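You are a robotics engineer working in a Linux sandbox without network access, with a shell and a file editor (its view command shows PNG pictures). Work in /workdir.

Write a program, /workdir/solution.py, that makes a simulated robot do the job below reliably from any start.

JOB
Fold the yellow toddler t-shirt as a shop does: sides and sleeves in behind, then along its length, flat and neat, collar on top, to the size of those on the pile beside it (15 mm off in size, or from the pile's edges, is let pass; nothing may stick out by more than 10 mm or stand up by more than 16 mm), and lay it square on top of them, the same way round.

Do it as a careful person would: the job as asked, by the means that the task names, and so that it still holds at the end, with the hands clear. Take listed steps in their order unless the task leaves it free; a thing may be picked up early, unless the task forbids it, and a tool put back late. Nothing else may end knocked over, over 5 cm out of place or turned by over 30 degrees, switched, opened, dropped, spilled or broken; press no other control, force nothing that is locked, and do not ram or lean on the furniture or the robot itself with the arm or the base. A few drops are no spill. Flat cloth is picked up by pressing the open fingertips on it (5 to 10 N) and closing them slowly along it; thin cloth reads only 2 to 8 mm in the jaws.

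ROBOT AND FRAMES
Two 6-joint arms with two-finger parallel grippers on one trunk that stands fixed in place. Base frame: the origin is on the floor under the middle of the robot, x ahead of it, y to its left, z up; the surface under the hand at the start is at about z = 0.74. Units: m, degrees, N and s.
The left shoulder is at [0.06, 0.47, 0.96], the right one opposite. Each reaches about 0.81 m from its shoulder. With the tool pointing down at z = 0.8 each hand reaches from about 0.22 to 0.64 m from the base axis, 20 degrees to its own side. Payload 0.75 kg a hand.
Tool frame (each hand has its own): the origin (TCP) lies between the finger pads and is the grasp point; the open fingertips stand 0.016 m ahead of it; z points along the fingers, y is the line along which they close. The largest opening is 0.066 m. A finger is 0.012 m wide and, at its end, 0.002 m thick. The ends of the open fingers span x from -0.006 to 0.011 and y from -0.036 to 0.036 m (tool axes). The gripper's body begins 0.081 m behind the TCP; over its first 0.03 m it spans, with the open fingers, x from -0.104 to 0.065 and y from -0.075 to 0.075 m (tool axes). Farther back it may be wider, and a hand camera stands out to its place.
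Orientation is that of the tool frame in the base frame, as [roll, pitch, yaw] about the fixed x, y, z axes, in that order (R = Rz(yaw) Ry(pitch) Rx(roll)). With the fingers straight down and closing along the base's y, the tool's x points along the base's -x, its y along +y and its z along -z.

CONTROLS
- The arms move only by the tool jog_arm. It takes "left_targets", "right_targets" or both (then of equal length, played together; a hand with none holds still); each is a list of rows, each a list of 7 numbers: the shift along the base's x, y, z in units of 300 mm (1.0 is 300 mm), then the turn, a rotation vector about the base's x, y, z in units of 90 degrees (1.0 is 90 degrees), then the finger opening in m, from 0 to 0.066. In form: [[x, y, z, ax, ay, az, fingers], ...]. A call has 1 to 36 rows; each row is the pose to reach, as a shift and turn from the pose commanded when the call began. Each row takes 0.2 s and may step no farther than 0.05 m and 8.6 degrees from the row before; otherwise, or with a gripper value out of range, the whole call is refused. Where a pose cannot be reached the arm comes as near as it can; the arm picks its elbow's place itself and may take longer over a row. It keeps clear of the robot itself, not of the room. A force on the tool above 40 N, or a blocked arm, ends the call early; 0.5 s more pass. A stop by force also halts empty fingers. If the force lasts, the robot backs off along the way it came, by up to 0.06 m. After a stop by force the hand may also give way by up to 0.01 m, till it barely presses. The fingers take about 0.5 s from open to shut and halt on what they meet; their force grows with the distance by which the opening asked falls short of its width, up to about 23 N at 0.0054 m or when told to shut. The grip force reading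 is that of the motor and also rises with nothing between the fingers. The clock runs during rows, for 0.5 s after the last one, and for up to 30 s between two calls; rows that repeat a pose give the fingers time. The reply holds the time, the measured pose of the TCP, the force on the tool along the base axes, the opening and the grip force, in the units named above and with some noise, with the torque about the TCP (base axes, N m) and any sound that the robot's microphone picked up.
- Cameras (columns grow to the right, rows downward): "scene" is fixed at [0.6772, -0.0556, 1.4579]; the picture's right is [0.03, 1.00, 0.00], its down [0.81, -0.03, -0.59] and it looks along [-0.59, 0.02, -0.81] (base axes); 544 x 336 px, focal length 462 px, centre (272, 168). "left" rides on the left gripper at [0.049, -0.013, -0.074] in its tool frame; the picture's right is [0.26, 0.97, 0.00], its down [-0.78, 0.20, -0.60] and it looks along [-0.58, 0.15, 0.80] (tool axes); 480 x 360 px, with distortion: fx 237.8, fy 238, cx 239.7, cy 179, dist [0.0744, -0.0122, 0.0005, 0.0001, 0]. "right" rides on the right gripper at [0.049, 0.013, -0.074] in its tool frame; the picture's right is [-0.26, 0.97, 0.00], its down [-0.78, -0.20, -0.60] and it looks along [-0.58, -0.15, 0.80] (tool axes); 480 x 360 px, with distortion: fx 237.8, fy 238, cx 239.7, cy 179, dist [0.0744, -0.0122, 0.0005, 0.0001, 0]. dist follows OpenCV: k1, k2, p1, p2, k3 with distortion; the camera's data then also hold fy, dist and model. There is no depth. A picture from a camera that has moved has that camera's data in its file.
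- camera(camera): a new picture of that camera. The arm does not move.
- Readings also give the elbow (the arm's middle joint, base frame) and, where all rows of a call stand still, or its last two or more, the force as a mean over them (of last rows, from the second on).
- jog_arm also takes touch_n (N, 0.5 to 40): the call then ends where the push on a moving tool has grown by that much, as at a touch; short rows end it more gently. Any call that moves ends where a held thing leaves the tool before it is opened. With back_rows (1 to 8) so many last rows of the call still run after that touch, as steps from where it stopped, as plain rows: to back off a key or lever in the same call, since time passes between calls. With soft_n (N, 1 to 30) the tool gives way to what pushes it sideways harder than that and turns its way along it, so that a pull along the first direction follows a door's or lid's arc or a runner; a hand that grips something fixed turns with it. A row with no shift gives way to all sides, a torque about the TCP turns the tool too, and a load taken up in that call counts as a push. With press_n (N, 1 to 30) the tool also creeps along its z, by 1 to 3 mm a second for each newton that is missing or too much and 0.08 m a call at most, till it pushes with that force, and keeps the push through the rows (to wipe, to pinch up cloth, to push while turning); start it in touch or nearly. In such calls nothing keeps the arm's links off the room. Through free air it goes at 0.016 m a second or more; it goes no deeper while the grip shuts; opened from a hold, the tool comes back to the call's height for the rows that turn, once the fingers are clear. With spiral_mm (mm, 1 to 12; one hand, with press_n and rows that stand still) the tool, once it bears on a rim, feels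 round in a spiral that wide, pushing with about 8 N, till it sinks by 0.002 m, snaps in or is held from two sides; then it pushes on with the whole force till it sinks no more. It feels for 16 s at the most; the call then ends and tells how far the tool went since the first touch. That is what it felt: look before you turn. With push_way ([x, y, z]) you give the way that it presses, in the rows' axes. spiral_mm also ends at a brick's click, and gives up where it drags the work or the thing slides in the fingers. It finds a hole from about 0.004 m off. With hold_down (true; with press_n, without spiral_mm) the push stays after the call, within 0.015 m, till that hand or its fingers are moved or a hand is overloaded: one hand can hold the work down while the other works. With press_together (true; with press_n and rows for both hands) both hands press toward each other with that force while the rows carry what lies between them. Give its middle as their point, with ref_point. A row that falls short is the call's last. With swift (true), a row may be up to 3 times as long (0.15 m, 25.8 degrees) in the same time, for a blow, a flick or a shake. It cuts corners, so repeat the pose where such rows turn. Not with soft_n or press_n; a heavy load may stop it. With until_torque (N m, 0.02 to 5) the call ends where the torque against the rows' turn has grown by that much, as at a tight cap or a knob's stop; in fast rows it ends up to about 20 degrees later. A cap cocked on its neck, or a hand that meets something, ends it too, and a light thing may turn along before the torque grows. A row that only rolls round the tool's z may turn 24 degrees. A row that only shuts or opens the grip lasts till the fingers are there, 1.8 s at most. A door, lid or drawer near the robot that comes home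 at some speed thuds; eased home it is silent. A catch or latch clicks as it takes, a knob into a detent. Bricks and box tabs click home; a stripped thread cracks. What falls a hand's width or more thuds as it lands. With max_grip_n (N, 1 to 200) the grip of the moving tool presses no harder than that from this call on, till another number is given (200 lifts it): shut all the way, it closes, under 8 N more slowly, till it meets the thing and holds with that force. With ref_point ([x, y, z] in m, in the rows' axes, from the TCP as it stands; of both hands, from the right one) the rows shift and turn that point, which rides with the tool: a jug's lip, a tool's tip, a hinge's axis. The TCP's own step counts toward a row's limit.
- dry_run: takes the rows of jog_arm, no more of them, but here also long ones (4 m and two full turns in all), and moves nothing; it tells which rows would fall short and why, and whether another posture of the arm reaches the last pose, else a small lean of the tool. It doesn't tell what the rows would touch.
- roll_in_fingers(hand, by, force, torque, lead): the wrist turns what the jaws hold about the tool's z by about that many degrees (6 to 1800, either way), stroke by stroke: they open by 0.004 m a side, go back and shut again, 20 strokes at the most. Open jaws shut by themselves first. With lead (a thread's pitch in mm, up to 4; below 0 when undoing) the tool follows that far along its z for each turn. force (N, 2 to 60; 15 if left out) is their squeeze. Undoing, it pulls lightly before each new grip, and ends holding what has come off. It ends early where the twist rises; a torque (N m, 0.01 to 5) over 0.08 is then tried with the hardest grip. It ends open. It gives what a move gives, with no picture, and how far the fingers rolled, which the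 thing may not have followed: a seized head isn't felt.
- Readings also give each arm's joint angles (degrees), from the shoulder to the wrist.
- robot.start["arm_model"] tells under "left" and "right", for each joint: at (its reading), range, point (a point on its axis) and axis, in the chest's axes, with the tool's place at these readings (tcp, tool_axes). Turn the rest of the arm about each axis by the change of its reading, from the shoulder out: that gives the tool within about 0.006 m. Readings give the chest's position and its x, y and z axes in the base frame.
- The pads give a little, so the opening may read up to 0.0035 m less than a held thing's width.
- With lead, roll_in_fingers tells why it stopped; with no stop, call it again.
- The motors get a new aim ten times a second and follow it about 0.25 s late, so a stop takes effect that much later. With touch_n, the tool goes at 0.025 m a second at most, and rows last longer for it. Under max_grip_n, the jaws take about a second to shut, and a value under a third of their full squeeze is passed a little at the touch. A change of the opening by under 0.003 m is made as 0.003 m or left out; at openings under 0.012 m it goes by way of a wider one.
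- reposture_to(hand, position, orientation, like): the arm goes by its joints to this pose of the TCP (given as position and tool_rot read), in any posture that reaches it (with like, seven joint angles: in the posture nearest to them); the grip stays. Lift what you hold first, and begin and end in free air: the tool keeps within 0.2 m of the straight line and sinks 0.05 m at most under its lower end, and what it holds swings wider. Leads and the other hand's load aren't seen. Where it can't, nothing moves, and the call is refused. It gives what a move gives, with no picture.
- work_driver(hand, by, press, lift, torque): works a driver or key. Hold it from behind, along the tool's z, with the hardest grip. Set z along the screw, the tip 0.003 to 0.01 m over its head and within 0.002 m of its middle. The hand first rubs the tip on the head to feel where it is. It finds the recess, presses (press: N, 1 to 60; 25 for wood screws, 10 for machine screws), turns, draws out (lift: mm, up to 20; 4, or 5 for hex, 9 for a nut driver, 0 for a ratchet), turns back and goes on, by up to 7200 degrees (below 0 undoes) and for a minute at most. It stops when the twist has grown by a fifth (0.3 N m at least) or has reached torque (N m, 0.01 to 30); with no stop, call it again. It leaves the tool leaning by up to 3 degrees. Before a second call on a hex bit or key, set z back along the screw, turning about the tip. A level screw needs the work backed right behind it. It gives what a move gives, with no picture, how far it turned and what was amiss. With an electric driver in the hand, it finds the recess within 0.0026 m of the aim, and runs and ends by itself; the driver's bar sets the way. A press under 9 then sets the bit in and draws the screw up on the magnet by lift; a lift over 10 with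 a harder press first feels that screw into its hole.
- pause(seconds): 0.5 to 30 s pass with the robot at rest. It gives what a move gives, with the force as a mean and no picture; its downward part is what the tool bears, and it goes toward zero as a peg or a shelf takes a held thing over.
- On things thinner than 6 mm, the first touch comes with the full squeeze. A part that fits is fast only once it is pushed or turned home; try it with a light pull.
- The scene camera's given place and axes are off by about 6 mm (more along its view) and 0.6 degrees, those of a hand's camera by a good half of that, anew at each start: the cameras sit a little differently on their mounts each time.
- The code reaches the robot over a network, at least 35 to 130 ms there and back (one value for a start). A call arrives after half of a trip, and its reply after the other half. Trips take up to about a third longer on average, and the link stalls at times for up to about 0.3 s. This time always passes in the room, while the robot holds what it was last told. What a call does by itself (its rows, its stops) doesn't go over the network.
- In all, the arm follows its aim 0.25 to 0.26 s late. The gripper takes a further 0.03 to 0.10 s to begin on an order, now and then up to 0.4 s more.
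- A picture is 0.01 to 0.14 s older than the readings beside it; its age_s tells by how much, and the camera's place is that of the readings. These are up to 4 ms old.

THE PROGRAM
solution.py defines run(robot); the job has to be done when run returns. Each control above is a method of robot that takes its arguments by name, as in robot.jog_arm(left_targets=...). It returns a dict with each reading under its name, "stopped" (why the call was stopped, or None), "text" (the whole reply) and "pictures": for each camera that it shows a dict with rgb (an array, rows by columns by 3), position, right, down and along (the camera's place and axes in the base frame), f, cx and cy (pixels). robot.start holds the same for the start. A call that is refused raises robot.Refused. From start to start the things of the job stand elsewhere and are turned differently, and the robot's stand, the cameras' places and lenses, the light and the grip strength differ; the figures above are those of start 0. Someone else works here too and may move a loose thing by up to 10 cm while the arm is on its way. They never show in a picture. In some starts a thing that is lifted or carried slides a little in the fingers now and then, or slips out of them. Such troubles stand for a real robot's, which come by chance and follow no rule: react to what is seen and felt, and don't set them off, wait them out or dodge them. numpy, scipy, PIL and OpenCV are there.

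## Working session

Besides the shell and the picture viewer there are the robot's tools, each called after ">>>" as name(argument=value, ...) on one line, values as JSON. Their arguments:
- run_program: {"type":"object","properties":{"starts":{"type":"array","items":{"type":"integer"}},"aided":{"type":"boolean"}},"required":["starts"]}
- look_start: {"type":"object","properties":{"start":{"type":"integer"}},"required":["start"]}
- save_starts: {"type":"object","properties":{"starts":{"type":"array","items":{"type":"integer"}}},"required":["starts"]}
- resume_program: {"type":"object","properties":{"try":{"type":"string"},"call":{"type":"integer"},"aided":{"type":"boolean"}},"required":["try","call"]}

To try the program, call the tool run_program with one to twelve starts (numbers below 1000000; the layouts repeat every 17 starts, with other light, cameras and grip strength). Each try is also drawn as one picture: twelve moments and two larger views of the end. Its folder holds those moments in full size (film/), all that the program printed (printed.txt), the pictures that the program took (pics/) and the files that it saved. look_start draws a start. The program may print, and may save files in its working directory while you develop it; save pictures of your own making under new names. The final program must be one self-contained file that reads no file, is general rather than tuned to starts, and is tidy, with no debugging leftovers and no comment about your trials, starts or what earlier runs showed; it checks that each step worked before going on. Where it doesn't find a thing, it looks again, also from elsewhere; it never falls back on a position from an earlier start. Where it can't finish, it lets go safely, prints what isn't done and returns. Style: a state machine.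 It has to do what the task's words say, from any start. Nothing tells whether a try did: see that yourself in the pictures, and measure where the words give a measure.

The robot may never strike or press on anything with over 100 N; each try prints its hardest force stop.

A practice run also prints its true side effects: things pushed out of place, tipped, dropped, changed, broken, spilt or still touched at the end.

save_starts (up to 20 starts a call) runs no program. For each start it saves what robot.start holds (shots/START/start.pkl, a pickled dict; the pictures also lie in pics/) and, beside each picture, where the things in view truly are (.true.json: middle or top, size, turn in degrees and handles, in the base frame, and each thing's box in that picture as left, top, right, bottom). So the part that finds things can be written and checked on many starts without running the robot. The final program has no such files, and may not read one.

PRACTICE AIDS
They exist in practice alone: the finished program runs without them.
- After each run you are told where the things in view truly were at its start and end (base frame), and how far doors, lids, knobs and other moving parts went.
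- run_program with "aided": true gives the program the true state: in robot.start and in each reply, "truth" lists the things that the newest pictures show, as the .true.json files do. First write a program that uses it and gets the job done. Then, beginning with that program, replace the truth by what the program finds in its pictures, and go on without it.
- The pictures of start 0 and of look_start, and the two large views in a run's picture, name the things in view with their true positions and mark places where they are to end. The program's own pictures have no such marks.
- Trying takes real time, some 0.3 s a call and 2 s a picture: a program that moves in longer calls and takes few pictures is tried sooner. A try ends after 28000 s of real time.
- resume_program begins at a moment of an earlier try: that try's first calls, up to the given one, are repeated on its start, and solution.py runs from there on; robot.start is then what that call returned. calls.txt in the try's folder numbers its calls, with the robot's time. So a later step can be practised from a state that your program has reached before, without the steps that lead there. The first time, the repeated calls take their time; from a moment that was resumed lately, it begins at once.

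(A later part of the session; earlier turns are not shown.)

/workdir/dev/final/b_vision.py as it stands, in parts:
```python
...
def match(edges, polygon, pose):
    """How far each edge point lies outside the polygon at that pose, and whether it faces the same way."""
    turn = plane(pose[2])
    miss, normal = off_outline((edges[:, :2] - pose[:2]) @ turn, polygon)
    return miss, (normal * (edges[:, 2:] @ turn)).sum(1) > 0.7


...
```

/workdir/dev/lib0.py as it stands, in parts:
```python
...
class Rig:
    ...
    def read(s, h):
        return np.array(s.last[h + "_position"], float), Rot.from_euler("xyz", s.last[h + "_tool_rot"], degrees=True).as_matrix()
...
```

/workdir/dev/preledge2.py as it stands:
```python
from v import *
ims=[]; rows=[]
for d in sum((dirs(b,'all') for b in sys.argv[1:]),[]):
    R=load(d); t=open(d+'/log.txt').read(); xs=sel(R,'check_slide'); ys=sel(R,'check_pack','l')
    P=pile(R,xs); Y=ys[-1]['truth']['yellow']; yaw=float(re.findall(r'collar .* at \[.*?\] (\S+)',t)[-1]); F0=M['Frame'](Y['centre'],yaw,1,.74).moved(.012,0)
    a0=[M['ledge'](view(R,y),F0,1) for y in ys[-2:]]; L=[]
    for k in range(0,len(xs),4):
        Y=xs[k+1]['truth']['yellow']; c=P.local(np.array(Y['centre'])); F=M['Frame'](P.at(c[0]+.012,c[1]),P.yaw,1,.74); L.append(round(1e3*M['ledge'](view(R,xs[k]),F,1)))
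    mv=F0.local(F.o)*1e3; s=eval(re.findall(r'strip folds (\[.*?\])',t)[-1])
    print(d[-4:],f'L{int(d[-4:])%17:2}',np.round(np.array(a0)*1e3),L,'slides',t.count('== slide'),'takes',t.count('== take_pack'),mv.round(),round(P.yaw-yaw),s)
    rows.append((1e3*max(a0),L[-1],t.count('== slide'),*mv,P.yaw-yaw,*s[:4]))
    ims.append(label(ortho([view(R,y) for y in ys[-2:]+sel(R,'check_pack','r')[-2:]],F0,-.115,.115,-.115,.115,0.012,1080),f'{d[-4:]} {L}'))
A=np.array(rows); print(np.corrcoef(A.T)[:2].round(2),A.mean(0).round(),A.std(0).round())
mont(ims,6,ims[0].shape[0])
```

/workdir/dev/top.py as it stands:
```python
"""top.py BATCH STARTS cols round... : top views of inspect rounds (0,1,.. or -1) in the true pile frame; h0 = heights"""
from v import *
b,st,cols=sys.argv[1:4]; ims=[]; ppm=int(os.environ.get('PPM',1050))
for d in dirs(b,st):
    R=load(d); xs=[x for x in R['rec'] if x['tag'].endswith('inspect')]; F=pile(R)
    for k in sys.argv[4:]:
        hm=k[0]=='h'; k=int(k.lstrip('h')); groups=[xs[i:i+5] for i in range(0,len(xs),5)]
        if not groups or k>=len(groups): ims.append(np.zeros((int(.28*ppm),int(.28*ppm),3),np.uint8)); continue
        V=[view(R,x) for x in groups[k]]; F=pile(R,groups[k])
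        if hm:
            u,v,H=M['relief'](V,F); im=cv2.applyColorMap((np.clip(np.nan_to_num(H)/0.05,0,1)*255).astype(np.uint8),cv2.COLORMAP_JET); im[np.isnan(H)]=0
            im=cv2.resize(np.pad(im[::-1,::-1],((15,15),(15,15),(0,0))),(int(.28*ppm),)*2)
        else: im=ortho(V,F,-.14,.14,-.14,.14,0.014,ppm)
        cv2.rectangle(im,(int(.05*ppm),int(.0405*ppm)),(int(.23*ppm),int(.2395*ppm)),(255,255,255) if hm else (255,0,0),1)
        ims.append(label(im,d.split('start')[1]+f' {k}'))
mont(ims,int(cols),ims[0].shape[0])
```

```bash
cd /workdir/dev; cat > rounds.py <<'E'
import glob,re,sys,numpy as np
for d in sorted(glob.glob(f'/workdir/runs/{sys.argv[1]}_*')):
    n=int(d.split('start')[1])
    if len(sys.argv)>2 and str(n) not in sys.argv[2]: continue
    t=open(d+'/log.txt').read(); post=t[t.index('== turn_over'):]
    H=re.findall(r'RESULT held lean (\S+) end (\S+) o (\S+) \S+ edge (\S+) brink (\S+) over (\S+)',t)
    print('#',n,'L',n%17,re.findall(r'LIFTED \S+ (\S+).* u (.*)',t),[(h[1],h[5]) for h in H],re.findall(r'strip folds (\[.*?\])',t)[-1],re.findall(r'PACK .*? size (\[.*?\])',t)[-1])
    for m in re.finditer(r'RESULT seen neck (\[.*?\]) \S+ sides (\[\[.*?\]\]) fold (\[.*?\]) shift (\[.*?\]) turn (\S+) bump (\d+) lag (\S+)(?: ledges (\[.*?\]))?.*\n +TRUE top (\d+) c (\[.*?\]) box (\[\[.*?\]\]) neck (\[.*?\]).*mine (\[.*?\])\n(?:== (\w+))?',post):
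        x=m.groups(); box=np.array(eval(x[10])); dr=re.match(r'(?:(?!== inspect).)*?DRAG want (\[.*?\]) (\S+) got \[.*?\] (\[.*?\])',post[m.end():],re.S)
        print(f"   sh {x[3]:9} t {x[4]:>4} lag {x[6]:>3} {x[7] or '':8} {x[1]:24} | c {str(eval(x[9])[:2]):10} u {box[:,0].min()} {box[:,0].max()} v {box[:,1].max()} {box[:,1].min()} nk {eval(x[11])[1]} top {x[8]} m {x[12]} {(x[13] or '')[:3]}",*(dr.groups() if dr else ''))
E
python3 rounds.py 026; PPM=1400 python3 top.py 026 all 4 -1
```

```text
# 2870 L 14 [('0.0063', '6 scoop 8')] [('-53', '26'), ('-65', '12'), ('-75', '0')] [75, 81, 77, 90, 11] [198, 172]
   sh [-2, -1]  t  6.2 lag   7 [0, 0]   [[82, 97], [93, 89]]     | c [-14, 1]   u -109 75 v 97 -87 nk 10 top 45 m [1, -2] pat
   sh [-4, -1]  t  6.8 lag   6 [0, 0]   [[81, 97], [94, 90]]     | c [-17, 0]   u -112 74 v 95 -92 nk 10 top 33 m [1, -2] squ [7, 5] -9.0 [7, 2, 0]
   sh [-2, -2]  t  4.4 lag   3 [0, 0]   [[83, 94], [92, 90]]     | c [-14, -1]  u -106 73 v 92 -90 nk 5 top 34 m [1, -3] pat
   sh [-3, -2]  t  4.1 lag   4 [0, 0]   [[82, 93], [93, 93]]     | c [-15, -1]  u -106 70 v 92 -93 nk 3 top 33 m [1, -3] pat
   sh [-4, -3]  t  3.5 lag   2 [0, 0]   [[82, 92], [93, 94]]     | c [-16, -2]  u -106 67 v 92 -95 nk 1 top 31 m [1, -3] 
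# 2888 L 15 [('0.0073', '6 scoop 8')] [('-53', '1')] [70, 82, 80, 80, 7] [193, 172]
   sh [5, 4]    t -3.5 lag  20 [0, 20]  [[93, 96], [80, 92]]     | c [-8, 9]    u -86 90 v 92 -91 nk 21 top 59 m [0, -4] pat
   sh [1, 4]    t -3.2 lag  20 [0, 20]  [[93, 96], [81, 92]]     | c [-12, 8]   u -100 86 v 93 -93 nk 20 top 29 m [0, -4] smo [6, -19] 0.0 [8, -17, 0]
   sh [3, -10]  t -3.8 lag  16 [0, 18]  [[78, 80], [93, 104]]    | c [-10, -6]  u -99 83 v 80 -108 nk 4 top 29 m [0, -3] smo [6, -19] 0.0 [7, -17, 1]
   sh [3, -19]  t -3.7 lag   6 [0, 0]   [[65, 63], [99, 105]]    | c [-8, -21]  u -98 83 v 65 -111 nk -11 top 28 m [1, -3] squ [-11, 20] 3.7 [-14, 20, 1]
   sh [-3, -6]  t -0.9 lag  19 [0, 21]  [[80, 86], [91, 98]]     | c [-15, -2]  u -99 72 v 88 -98 nk 14 top 29 m [1, -3] smo [7, -19] 0.0 [8, -19, 1]
   sh [-2, -18] t -1.7 lag  10 [0, 0]   [[66, 68], [100, 104]]   | c [-12, -19] u -98 75 v 71 -111 nk -4 top 28 m [1, -3] squ [-5, 21] 1.7 [-6, 20, 0]
   sh [1, -6]   t -1.2 lag  19 [0, 21]  [[80, 86], [91, 99]]     | c [-10, -3]  u -98 75 v 89 -99 nk 15 top 29 m [1, -4] smo [7, -19] 0.0 [9, -16, 0]
   sh [3, -17]  t -1.3 lag  13 [0, 15]  [[66, 70], [100, 106]]   | c [-8, -17]  u -94 78 v 75 -111 nk 0 top 28 m [1, -3] squ [-11, 18] 1.3 [-13, 20, 1]
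   sh [-2, -4]  t -0.5 lag  22 [0, 24]  [[83, 91], [90, 98]]     | c [-14, 0]   u -102 75 v 95 -97 nk 21 top 29 m [1, -4] pat
   sh [-4, -3]  t -0.4 lag  22 [0, 23]  [[84, 92], [91, 99]]     | c [-14, 0]   u -103 75 v 96 -97 nk 22 top 29 m [1, -4] 
# 2893 L 3 [('0.0065', '6 scoop 8')] [('-54', '20'), ('-66', '2')] [69, 76, 86, 97, 12] [200, 174]
   sh [11, 4]   t -5.9 lag   0 [0, 8]   [[95, 93], [80, 93]]     | c [1, 5]     u -88 98 v 98 -100 nk -2 top 53 m [0, -3] pat
   sh [9, 4]    t -4.9 lag  -1 [0, 6]   [[95, 93], [79, 92]]     | c [-3, 4]    u -98 87 v 96 -100 nk -1 top 29 m [0, -3] squ [-9, -11] 4.9 [-13, -10, 0]
   sh [-2, 1]   t -3.5 lag   2 [0, 5]   [[92, 89], [85, 92]]     | c [-12, 1]   u -106 92 v 93 -98 nk -4 top 29 m [0, -3] pat
   sh [-2, 1]   t -3.3 lag   0 [0, 0]   [[91, 91], [84, 92]]     | c [-12, 1]   u -106 92 v 93 -98 nk -4 top 29 m [0, -3] 
# 2913 L 6 [('0.0066', '1 scoop 4')] [('-59', '34'), ('-71', '23'), ('-83', '12'), ('-91', '4')] [80, 83, 92, 89, 9] [198, 184]
   sh [-7, -4]  t  6.7 lag   8 [0, 10]  [[86, 101], [110, 93]]   | c [-20, 2]   u -108 71 v 103 -96 nk 16 top 52 m [-1, 12] pat
   sh [-10, -4] t  7.5 lag   7 [0, 8]   [[84, 103], [108, 94]]   | c [-24, -1]  u -112 74 v 106 -103 nk 14 top 30 m [-2, 9] smo [-5, -16] 0.0 [-6, -12, 0]
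   sh [-11, -7] t  5.8 lag   1 [5, 5]   [[83, 98], [107, 101]]   | c [-23, -5]  u -111 71 v 101 -105 nk 1 top 31 m [-1, 9] squ [16, 6] -5.8 [19, 5, 0]
   sh [0, -2]   t  1.9 lag  -1 [5, 7]   [[90, 101], [99, 98]]    | c [-11, 2]   u -98 88 v 101 -94 nk 3 top 32 m [-1, 9] pat
   sh [0, -2]   t  2.1 lag  -1 [5, 6]   [[89, 102], [100, 98]]   | c [-12, 2]   u -99 87 v 102 -94 nk 3 top 30 m [-1, 9] 
# 2938 L 14 [('0.0076', '6 scoop 8')] [('-52', '18'), ('-64', '4'), ('-67', '1')] [74, 76, 88, 91, 13] [196, 170]
   sh [1, -1]   t  3.3 lag   7 [0, 8]   [[83, 94], [93, 89]]     | c [-11, 0]   u -95 75 v 94 -87 nk 9 top 53 m [2, -2] pat
   sh [-2, -1]  t  3.6 lag   4 [0, 7]   [[83, 94], [91, 89]]     | c [-14, -2]  u -99 73 v 90 -91 nk 6 top 29 m [2, -2] smo [0, -13] 0.0 [-1, -8, 0]
   sh [-2, -5]  t  2.7 lag   4 [0, 0]   [[79, 88], [95, 94]]     | c [-14, -7]  u -99 79 v 85 -95 nk 0 top 29 m [2, -2] squ [3, 10] -2.8 [5, 6, 0]
   sh [0, -4]   t  2.4 lag   4 [0, 7]   [[79, 89], [93, 93]]     | c [-12, -5]  u -98 77 v 85 -91 nk 2 top 31 m [2, -2] smo [0, -13] 0.0 [-1, -10, 0]
   sh [-1, -11] t  1.5 lag   2 [0, 0]   [[74, 81], [99, 101]]    | c [-13, -12] u -97 80 v 77 -98 nk -7 top 30 m [2, -2] squ [1, 16] -1.5 [6, 18, 0]
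   sh [2, -2]   t  0.4 lag   4 [0, 8]   [[82, 90], [87, 92]]     | c [-10, -2]  u -95 80 v 85 -93 nk 1 top 31 m [2, -3] smo [0, -14] 0.0 [-3, -10, 0]
   sh [1, -7]   t -1.1 lag   1 [0, 0]   [[80, 83], [92, 99]]     | c [-12, -7]  u -99 82 v 78 -96 nk -6 top 30 m [2, -2] pat
   sh [0, -7]   t -1.1 lag   1 [0, 0]   [[79, 84], [93, 99]]     | c [-12, -7]  u -98 81 v 78 -97 nk -6 top 30 m [2, -2] 
# 2945 L 4 [('0.0074', '6 scoop 8')] [('-52', '4'), ('-55', '0')] [75, 77, 86, 88, 10] [202, 170]
   sh [0, 9]    t  1.7 lag   8 [0, 10]  [[90, 97], [79, 74]]     | c [-10, 10]  u -95 83 v 101 -73 nk 20 top 48 m [5, 3] pat
   sh [-7, 10]  t  2.9 lag   7 [0, 8]   [[90, 101], [78, 74]]    | c [-18, 10]  u -104 76 v 104 -76 nk 23 top 29 m [6, 4] smo [3, -17] 0.0 [5, -13, 0]
   sh [-6, 0]   t  3.2 lag   5 [0, 7]   [[80, 90], [88, 83]]     | c [-15, -1]  u -102 80 v 93 -86 nk 12 top 29 m [6, 4] smo [3, -14] 0.0 [4, -13, 1]
   sh [-5, -11] t  2.5 lag   4 [0, 5]   [[70, 78], [98, 94]]     | c [-14, -11] u -102 82 v 82 -98 nk 1 top 29 m [6, 4] squ [4, 16] -2.5 [7, 17, 0]
   sh [3, -1]   t -1.3 lag   4 [0, 9]   [[83, 85], [85, 89]]     | c [-6, -1]   u -93 85 v 87 -79 nk 6 top 30 m [6, 3] smo [3, -15] 0.0 [6, -14, 0]
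   sh [7, -12]  t -2.4 lag   3 [0, 7]   [[74, 73], [95, 100]]    | c [-3, -12]  u -91 89 v 76 -89 nk -6 top 30 m [5, 4] smo [3, -12] 0.0 [3, -9, 0]
   sh [9, -17]  t -4.0 lag   1 [0, 5]   [[70, 64], [98, 105]]    | c [-2, -18]  u -92 89 v 68 -97 nk -15 top 29 m [5, 4] squ [-15, 17] 4.0 [-16, 15, 1]
   sh [-1, -4]  t  0.4 lag   8 [0, 9]   [[79, 84], [89, 90]]     | c [-12, -4]  u -98 83 v 88 -86 nk 8 top 31 m [5, 4] pat
   sh [-1, -5]  t  0.6 lag   7 [0, 9]   [[79, 85], [90, 91]]     | c [-12, -5]  u -98 82 v 89 -87 nk 6 top 28 m [5, 4] 
# 2970 L 12 [('0.0079', '6 scoop 8')] [('-51', '12'), ('-61', '1')] [76, 72, 78, 91, 9] [197, 169]
   sh [2, 3]    t  0.3 lag   4 [5, 0]   [[85, 91], [80, 83]]     | c [-12, 3]   u -100 87 v 80 -79 nk 4 top 43 m [-3, -2] pat
   sh [-1, 2]   t -0.1 lag   1 [5, 0]   [[85, 91], [80, 87]]     | c [-14, 2]   u -102 75 v 90 -80 nk 2 top 30 m [-3, -2] 
# 2991 L 16 [('0.0074', '6 scoop 8')] [('-55', '34'), ('-67', '18'), ('-79', '-1')] [80, 88, 84, 85, 10] [202, 176]
   sh [6, -3]   t  0.1 lag   0 [0, 0]   [[87, 97], [95, 101]]    | c [-6, -1]   u -91 84 v 95 -95 nk -2 top 46 m [-5, 5] pat
   sh [3, -3]   t -0.3 lag   0 [0, 0]   [[85, 100], [94, 101]]   | c [-8, -1]   u -93 91 v 85 -94 nk -1 top 31 m [-5, 5] pat
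   sh [3, -3]   t -0.4 lag   0 [0, 0]   [[85, 99], [95, 101]]    | c [-8, -2]   u -93 91 v 85 -93 nk -1 top 31 m [-5, 5] pat
   sh [2, -4]   t -0.6 lag   0 [0, 0]   [[84, 98], [96, 103]]    | c [-8, -3]   u -93 91 v 83 -96 nk -3 top 31 m [-5, 5] pat
   sh [3, -5]   t -0.7 lag   0 [0, 0]   [[83, 97], [97, 104]]    | c [-8, -5]   u -93 90 v 82 -98 nk -4 top 31 m [-5, 5] 
# 3001 L 9 [('0.0078', '6 scoop 8')] [('-52', '1')] [77, 79, 83, 91, 11] [201, 170]
   sh [-2, 10]  t  6.7 lag  15 [0, 10]  [[92, 106], [83, 74]]    | c [-13, 10]  u -103 74 v 108 -78 nk 30 top 62 m [10, 0] pat
   sh [-4, 9]   t  6.6 lag  12 [0, 7]   [[91, 103], [83, 74]]    | c [-16, 8]   u -109 78 v 106 -88 nk 28 top 34 m [10, 1] smo [-3, -18] 0.0 [-5, -20, 0]
   sh [-4, 5]   t  5.1 lag   1 [5, 0]   [[90, 98], [87, 83]]     | c [-15, 2]   u -106 83 v 98 -87 nk 11 top 35 m [10, 1] squ [6, -7] -5.8 [5, -2, 0]
   sh [-1, 5]   t  4.3 lag  -1 [7, 0]   [[90, 97], [85, 83]]     | c [-14, 3]   u -104 82 v 97 -86 nk 10 top 33 m [9, 1] squ [1, -7] -6.1 [1, -3, 0]
   sh [-1, 4]   t  4.0 lag  -2 [8, 0]   [[89, 96], [86, 85]]     | c [-13, 2]   u -103 83 v 96 -87 nk 7 top 33 m [9, 1] smo [2, 13] 0.0 [5, 12, 0]
   sh [0, 12]   t  3.6 lag   0 [6, 0]   [[98, 105], [77, 76]]    | c [-11, 11]  u -100 84 v 105 -77 nk 16 top 33 m [10, 0] squ [-3, -15] -3.6 [-6, -17, 0]
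   sh [-2, 1]   t  0.3 lag  -6 [10, 0]  [[89, 91], [86, 91]]     | c [-13, -2]  u -97 78 v 88 -86 nk -3 top 33 m [10, 0] smo [3, 17] 0.0 [4, 13, 1]
   sh [0, 10]   t  1.3 lag  -3 [7, 0]   [[97, 102], [78, 81]]    | c [-11, 8]   u -96 80 v 100 -76 nk 9 top 33 m [10, 0] smo [2, 13] 0.0 [4, 6, 0]
   sh [2, 13]   t  1.5 lag  -2 [5, 0]   [[99, 104], [75, 78]]    | c [-8, 13]   u -95 83 v 104 -72 nk 14 top 33 m [11, 1] pat
   sh [1, 12]   t  1.5 lag  -3 [0, 0]   [[99, 104], [75, 78]]    | c [-9, 14]   u -95 81 v 105 -72 nk 13 top 32 m [11, 2] pat
   sh [0, 13]   t  1.5 lag  -3 [0, 0]   [[99, 104], [74, 78]]    | c [-9, 14]   u -95 81 v 105 -73 nk 13 top 31 m [11, 2] 
# 3010 L 1 [('0.0079', '6 scoop 8')] [('-53', '11'), ('-62', '-1')] [73, 80, 84, 86, 11] [199, 173]
   sh [12, 2]   t -6.1 lag  10 [0, 10]  [[91, 84], [76, 89]]     | c [0, 6]     u -81 103 v 89 -95 nk 6 top 56 m [-3, 0] pat
   sh [10, 4]   t -5.7 lag   4 [0, 7]   [[90, 88], [73, 88]]     | c [-3, 6]    u -92 91 v 89 -95 nk 5 top 29 m [-3, 0] smo [4, -13] 0.0 [6, -11, 0]
   sh [11, -2]  t -5.5 lag   2 [0, 5]   [[85, 81], [79, 93]]     | c [-1, -1]   u -89 93 v 84 -99 nk -2 top 29 m [-3, 1] squ [-15, -4] 5.5 [-17, -3, 0]
   sh [-2, -1]  t -2.0 lag  10 [0, 6]   [[83, 85], [82, 89]]     | c [-12, 2]   u -98 87 v 80 -92 nk 9 top 32 m [-3, 1] smo [4, -15] 0.0 [5, -11, 0]
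   sh [0, -10]  t -2.1 lag   7 [0, 4]   [[74, 74], [92, 98]]     | c [-11, -7]  u -96 87 v 71 -100 nk -1 top 31 m [-3, 2] smo [3, -12] 0.0 [5, -10, 0]
   sh [1, -17]  t -3.1 lag   6 [0, 0]   [[68, 67], [97, 105]]    | c [-9, -16]  u -95 88 v 63 -106 nk -10 top 31 m [-3, 0] squ [-7, 19] 3.1 [-7, 18, 0]
   sh [-1, -5]  t -2.0 lag  14 [0, 8]   [[79, 81], [85, 94]]     | c [-10, -3]  u -98 87 v 76 -96 nk 7 top 31 m [-3, 0] smo [6, -19] 0.0 [7, -14, 0]
   sh [1, -15]  t -1.9 lag  10 [0, 6]   [[68, 69], [97, 103]]    | c [-8, -15]  u -95 87 v 65 -104 nk -5 top 30 m [-2, 0] squ [-7, 18] 1.9 [-9, 16, 1]
   sh [-2, -3]  t -1.2 lag  14 [0, 10]  [[80, 84], [84, 91]]     | c [-11, -1]  u -100 84 v 80 -92 nk 12 top 31 m [-2, 0] pat
   sh [-2, -2]  t -1.0 lag  10 [0, 8]   [[80, 85], [84, 91]]     | c [-12, -2]  u -101 82 v 81 -92 nk 11 top 29 m [-2, 0] 
# 3039 L 13 [('0.0072', '6 scoop 8')] [('-52', '29'), ('-64', '6'), ('-68', '4'), ('-71', '2')] [69, 72, 85, 95, 12] [202, 169]
   sh [1, 6]    t  0.0 lag  -1 [0, 5]   [[93, 99], [84, 86]]     | c [-11, 6]   u -92 79 v 100 -80 nk 4 top 46 m [-1, 5] pat
   sh [-1, 6]   t  0.6 lag  -3 [0, 5]   [[93, 102], [84, 86]]    | c [-14, 5]   u -98 79 v 101 -81 nk 5 top 32 m [-1, 5] squ [5, -9] -0.6 [6, -10, 0]
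   sh [-1, 3]   t  0.3 lag  -7 [0, 0]   [[89, 97], [85, 89]]     | c [-14, 3]   u -99 77 v 98 -84 nk -2 top 32 m [-2, 5] pat
   sh [-1, 3]   t  0.3 lag  -6 [0, 0]   [[89, 98], [86, 89]]     | c [-15, 3]   u -99 75 v 94 -83 nk -1 top 31 m [-2, 5] pat
   sh [-2, 3]   t -0.0 lag  -6 [0, 0]   [[89, 98], [85, 90]]     | c [-15, 2]   u -99 73 v 94 -83 nk -2 top 31 m [-2, 5] pat
   sh [-2, 3]   t -0.0 lag  -7 [0, 0]   [[89, 98], [86, 90]]     | c [-14, 2]   u -98 73 v 94 -84 nk -2 top 29 m [-1, 5] 
# 3048 L 5 [('0.0075', '6 scoop 8')] [('-53', '20'), ('-65', '0')] [72, 88, 84, 84, 5] [199, 172]
   sh [10, 8]   t  3.9 lag   4 [0, 8]   [[97, 111], [88, 89]]    | c [-4, 8]    u -85 76 v 108 -84 nk 12 top 73 m [2, -2] pat
   sh [4, 8]    t  1.8 lag   2 [0, 7]   [[96, 113], [90, 88]]    | c [-8, 7]    u -89 89 v 95 -80 nk 14 top 34 m [2, -2] smo [-1, -12] 0.0 [-2, -10, 0]
   sh [5, 0]    t  0.7 lag   1 [0, 6]   [[90, 103], [97, 95]]    | c [-7, 0]    u -91 93 v 85 -87 nk 5 top 33 m [2, -1] pat
   sh [6, -2]   t  0.7 lag   1 [0, 6]   [[88, 101], [100, 98]]   | c [-7, -2]   u -90 93 v 83 -89 nk 3 top 32 m [2, -1] squ [-9, 5] -0.7 [-12, 4, 1]
   sh [0, -1]   t  0.6 lag   7 [0, 8]   [[89, 100], [99, 96]]    | c [-9, -1]   u -93 92 v 84 -86 nk 6 top 38 m [2, -1] smo [-2, -16] 0.0 [-2, -13, 0]
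   sh [1, -9]   t -1.3 lag  -4 [0, 5]   [[82, 91], [104, 106]]   | c [-9, -10]  u -95 95 v 74 -93 nk -8 top 36 m [2, -1] squ [0, 13] 1.3 [1, 16, 0]
   sh [-1, -2]  t -2.9 lag   8 [0, 10]  [[90, 97], [95, 100]]    | c [-10, -2]  u -99 96 v 81 -88 nk 0 top 36 m [2, -2] smo [-2, -18] 0.0 [-1, -17, 0]
   sh [1, -12]  t -4.5 lag  -8 [0, 0]   [[81, 85], [103, 111]]   | c [-9, -13]  u -99 100 v 75 -102 nk -17 top 31 m [2, -1] squ [1, 15] 4.5 [1, 19, 0]
   sh [0, -5]   t -5.6 lag  12 [0, 12]  [[90, 91], [95, 105]]    | c [-10, -4]  u -103 100 v 83 -95 nk -4 top 32 m [2, -2] smo [-2, -20] 0.0 [-4, -21, 0]
   sh [1, -17]  t -7.3 lag   2 [0, 0]   [[78, 76], [105, 116]]   | c [-9, -16]  u -105 102 v 75 -109 nk -24 top 31 m [1, 1] pat
   sh [2, -17]  t -7.0 lag  -5 [0, 0]   [[77, 78], [105, 118]]   | c [-9, -16]  u -105 101 v 75 -112 nk -24 top 30 m [1, 1] 
```

View /tmp/a.png

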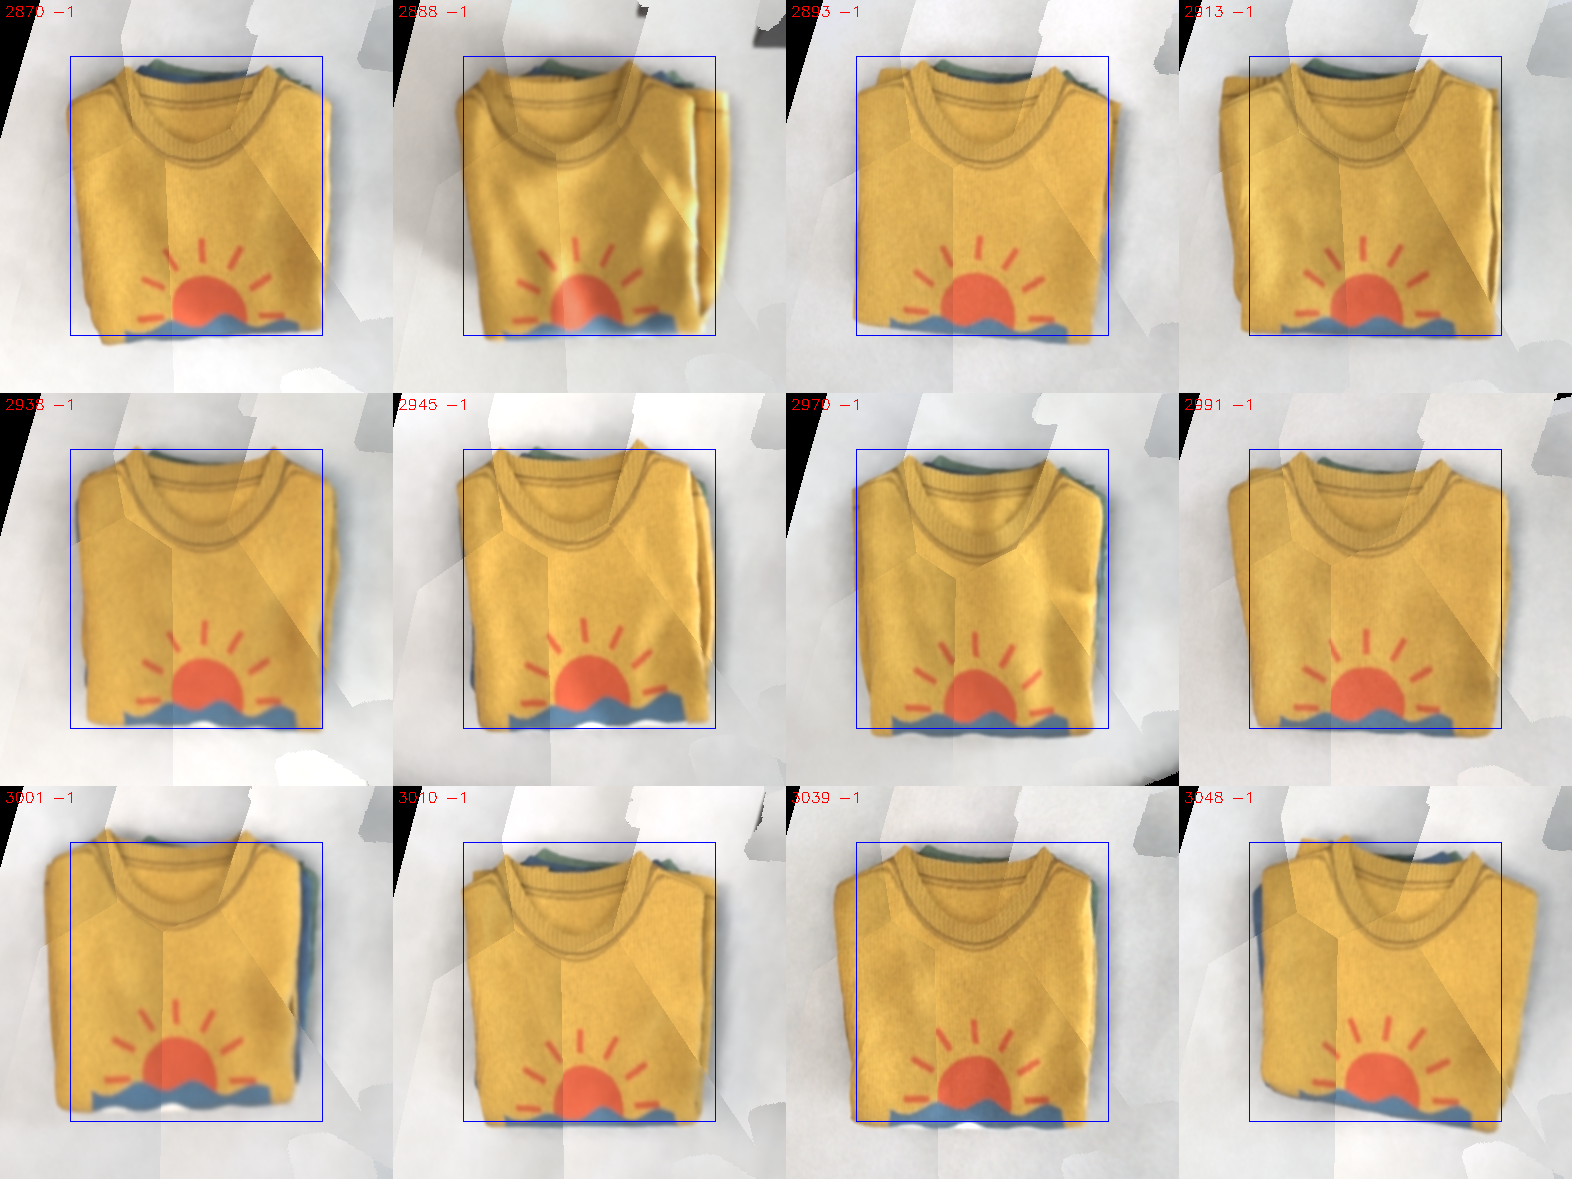

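```bash
cd /workdir/dev; python3 preledge2.py 026; cp /tmp/a.png /tmp/b.png; PPM=1050 python3 top.py 026 all 6 0; python3 - <<'E'
import cv2,numpy as np
a,b=cv2.imread('/tmp/a.png'),cv2.imread('/tmp/b.png'); a=cv2.resize(a,(b.shape[1],int(a.shape[0]*b.shape[1]/a.shape[1])))
cv2.imwrite('/tmp/a.png',np.vstack([b[:b.shape[0]//2],a[:a.shape[0]//2],b[b.shape[0]//2:],a[a.shape[0]//2:]]))
E
for s in 2888 2991 2938; do grep -E "FIT (strip|collar)|NEAR|fold_length" -A0 /workdir/runs/026_start$s/log.txt | tail -n 12 | grep -E "FIT|NEAR" | cut -c1-260; done
```

```text
2870 L14 [27. 26.] [26] slides 1 takes 1 [  44. -183.] -1 [75, 81, 77, 90, 11]
2888 L15 [0. 0.] [0] slides 1 takes 1 [ -11. -199.] 20 [70, 82, 80, 80, 7]
2893 L 3 [18. 20.] [16] slides 1 takes 1 [ -39. -203.] 20 [69, 76, 86, 97, 12]
2913 L 6 [12. 12.] [8, 10] slides 2 takes 1 [  98. -178.] -14 [80, 83, 92, 89, 9]
2938 L14 [16. 16.] [13] slides 1 takes 1 [  52. -169.] 1 [74, 76, 88, 91, 13]
2945 L 4 [17. 16.] [14, 13] slides 2 takes 1 [-121. -210.] 15 [75, 77, 86, 88, 10]
2970 L12 [27. 26.] [24] slides 1 takes 1 [ -22. -230.] -28 [76, 72, 78, 91, 9]
2991 L16 [16. 16.] [14] slides 1 takes 1 [ -47. -232.] -12 [80, 88, 84, 85, 10]
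3001 L 9 [16. 18.] [16] slides 1 takes 1 [  59. -204.] -7 [77, 79, 83, 91, 11]
3010 L 1 [14. 14.] [12] slides 1 takes 1 [ -70. -221.] 19 [73, 80, 84, 86, 11]
3039 L13 [16. 16.] [16] slides 1 takes 1 [ -46. -202.] 13 [69, 72, 85, 95, 12]
3048 L 5 [18. 18.] [16] slides 1 takes 1 [ -18. -243.] -7 [72, 88, 84, 84, 5]
[[ 1.    0.99 -0.15 -0.   -0.17 -0.48  0.2  -0.29 -0.33  0.57]
 [ 0.99  1.   -0.23  0.06 -0.14 -0.48  0.17 -0.28 -0.4   0.55]] [  17.   15.    1.  -10. -206.    2.   74.   80.   84.   89.] [ 7.  6.  0. 60. 22. 15.  4.  5.  4.  5.]
    FIT collar [-4, -13] 190/201 at [0.181 0.02 ] -1.4 top 170 c [254, -2, 37] box [[176, 75, 18], [184, -85, 18], [375, -81, 7], [380, 73, 4]] neck [384, -5, 2] own [[242, -13, 162], [243, 17, 153], [304, -50, 14], [297, 44, 27]]
    FIT collar [5, -10] 212/214 at [ 0.184 -0.022] 1.5 top 164 c [260, -3, 36] box [[385, 81, 5], [192, 83, 12], [184, -88, 18], [383, -93, 7]] neck [392, -7, 2] own [[246, -23, 160], [252, 28, 154], [312, -44, 12], [311, 30, 25]]
    FIT collar [8, -18] 193/208 at [0.179 0.016] -1.6 top 165 c [254, -6, 37] box [[376, 80, 11], [174, 73, 21], [179, -84, 28], [378, -90, 6]] neck [385, -4, 2] own [[245, -22, 161], [236, 22, 156], [307, -49, 12], [301, 32, 21]]
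```

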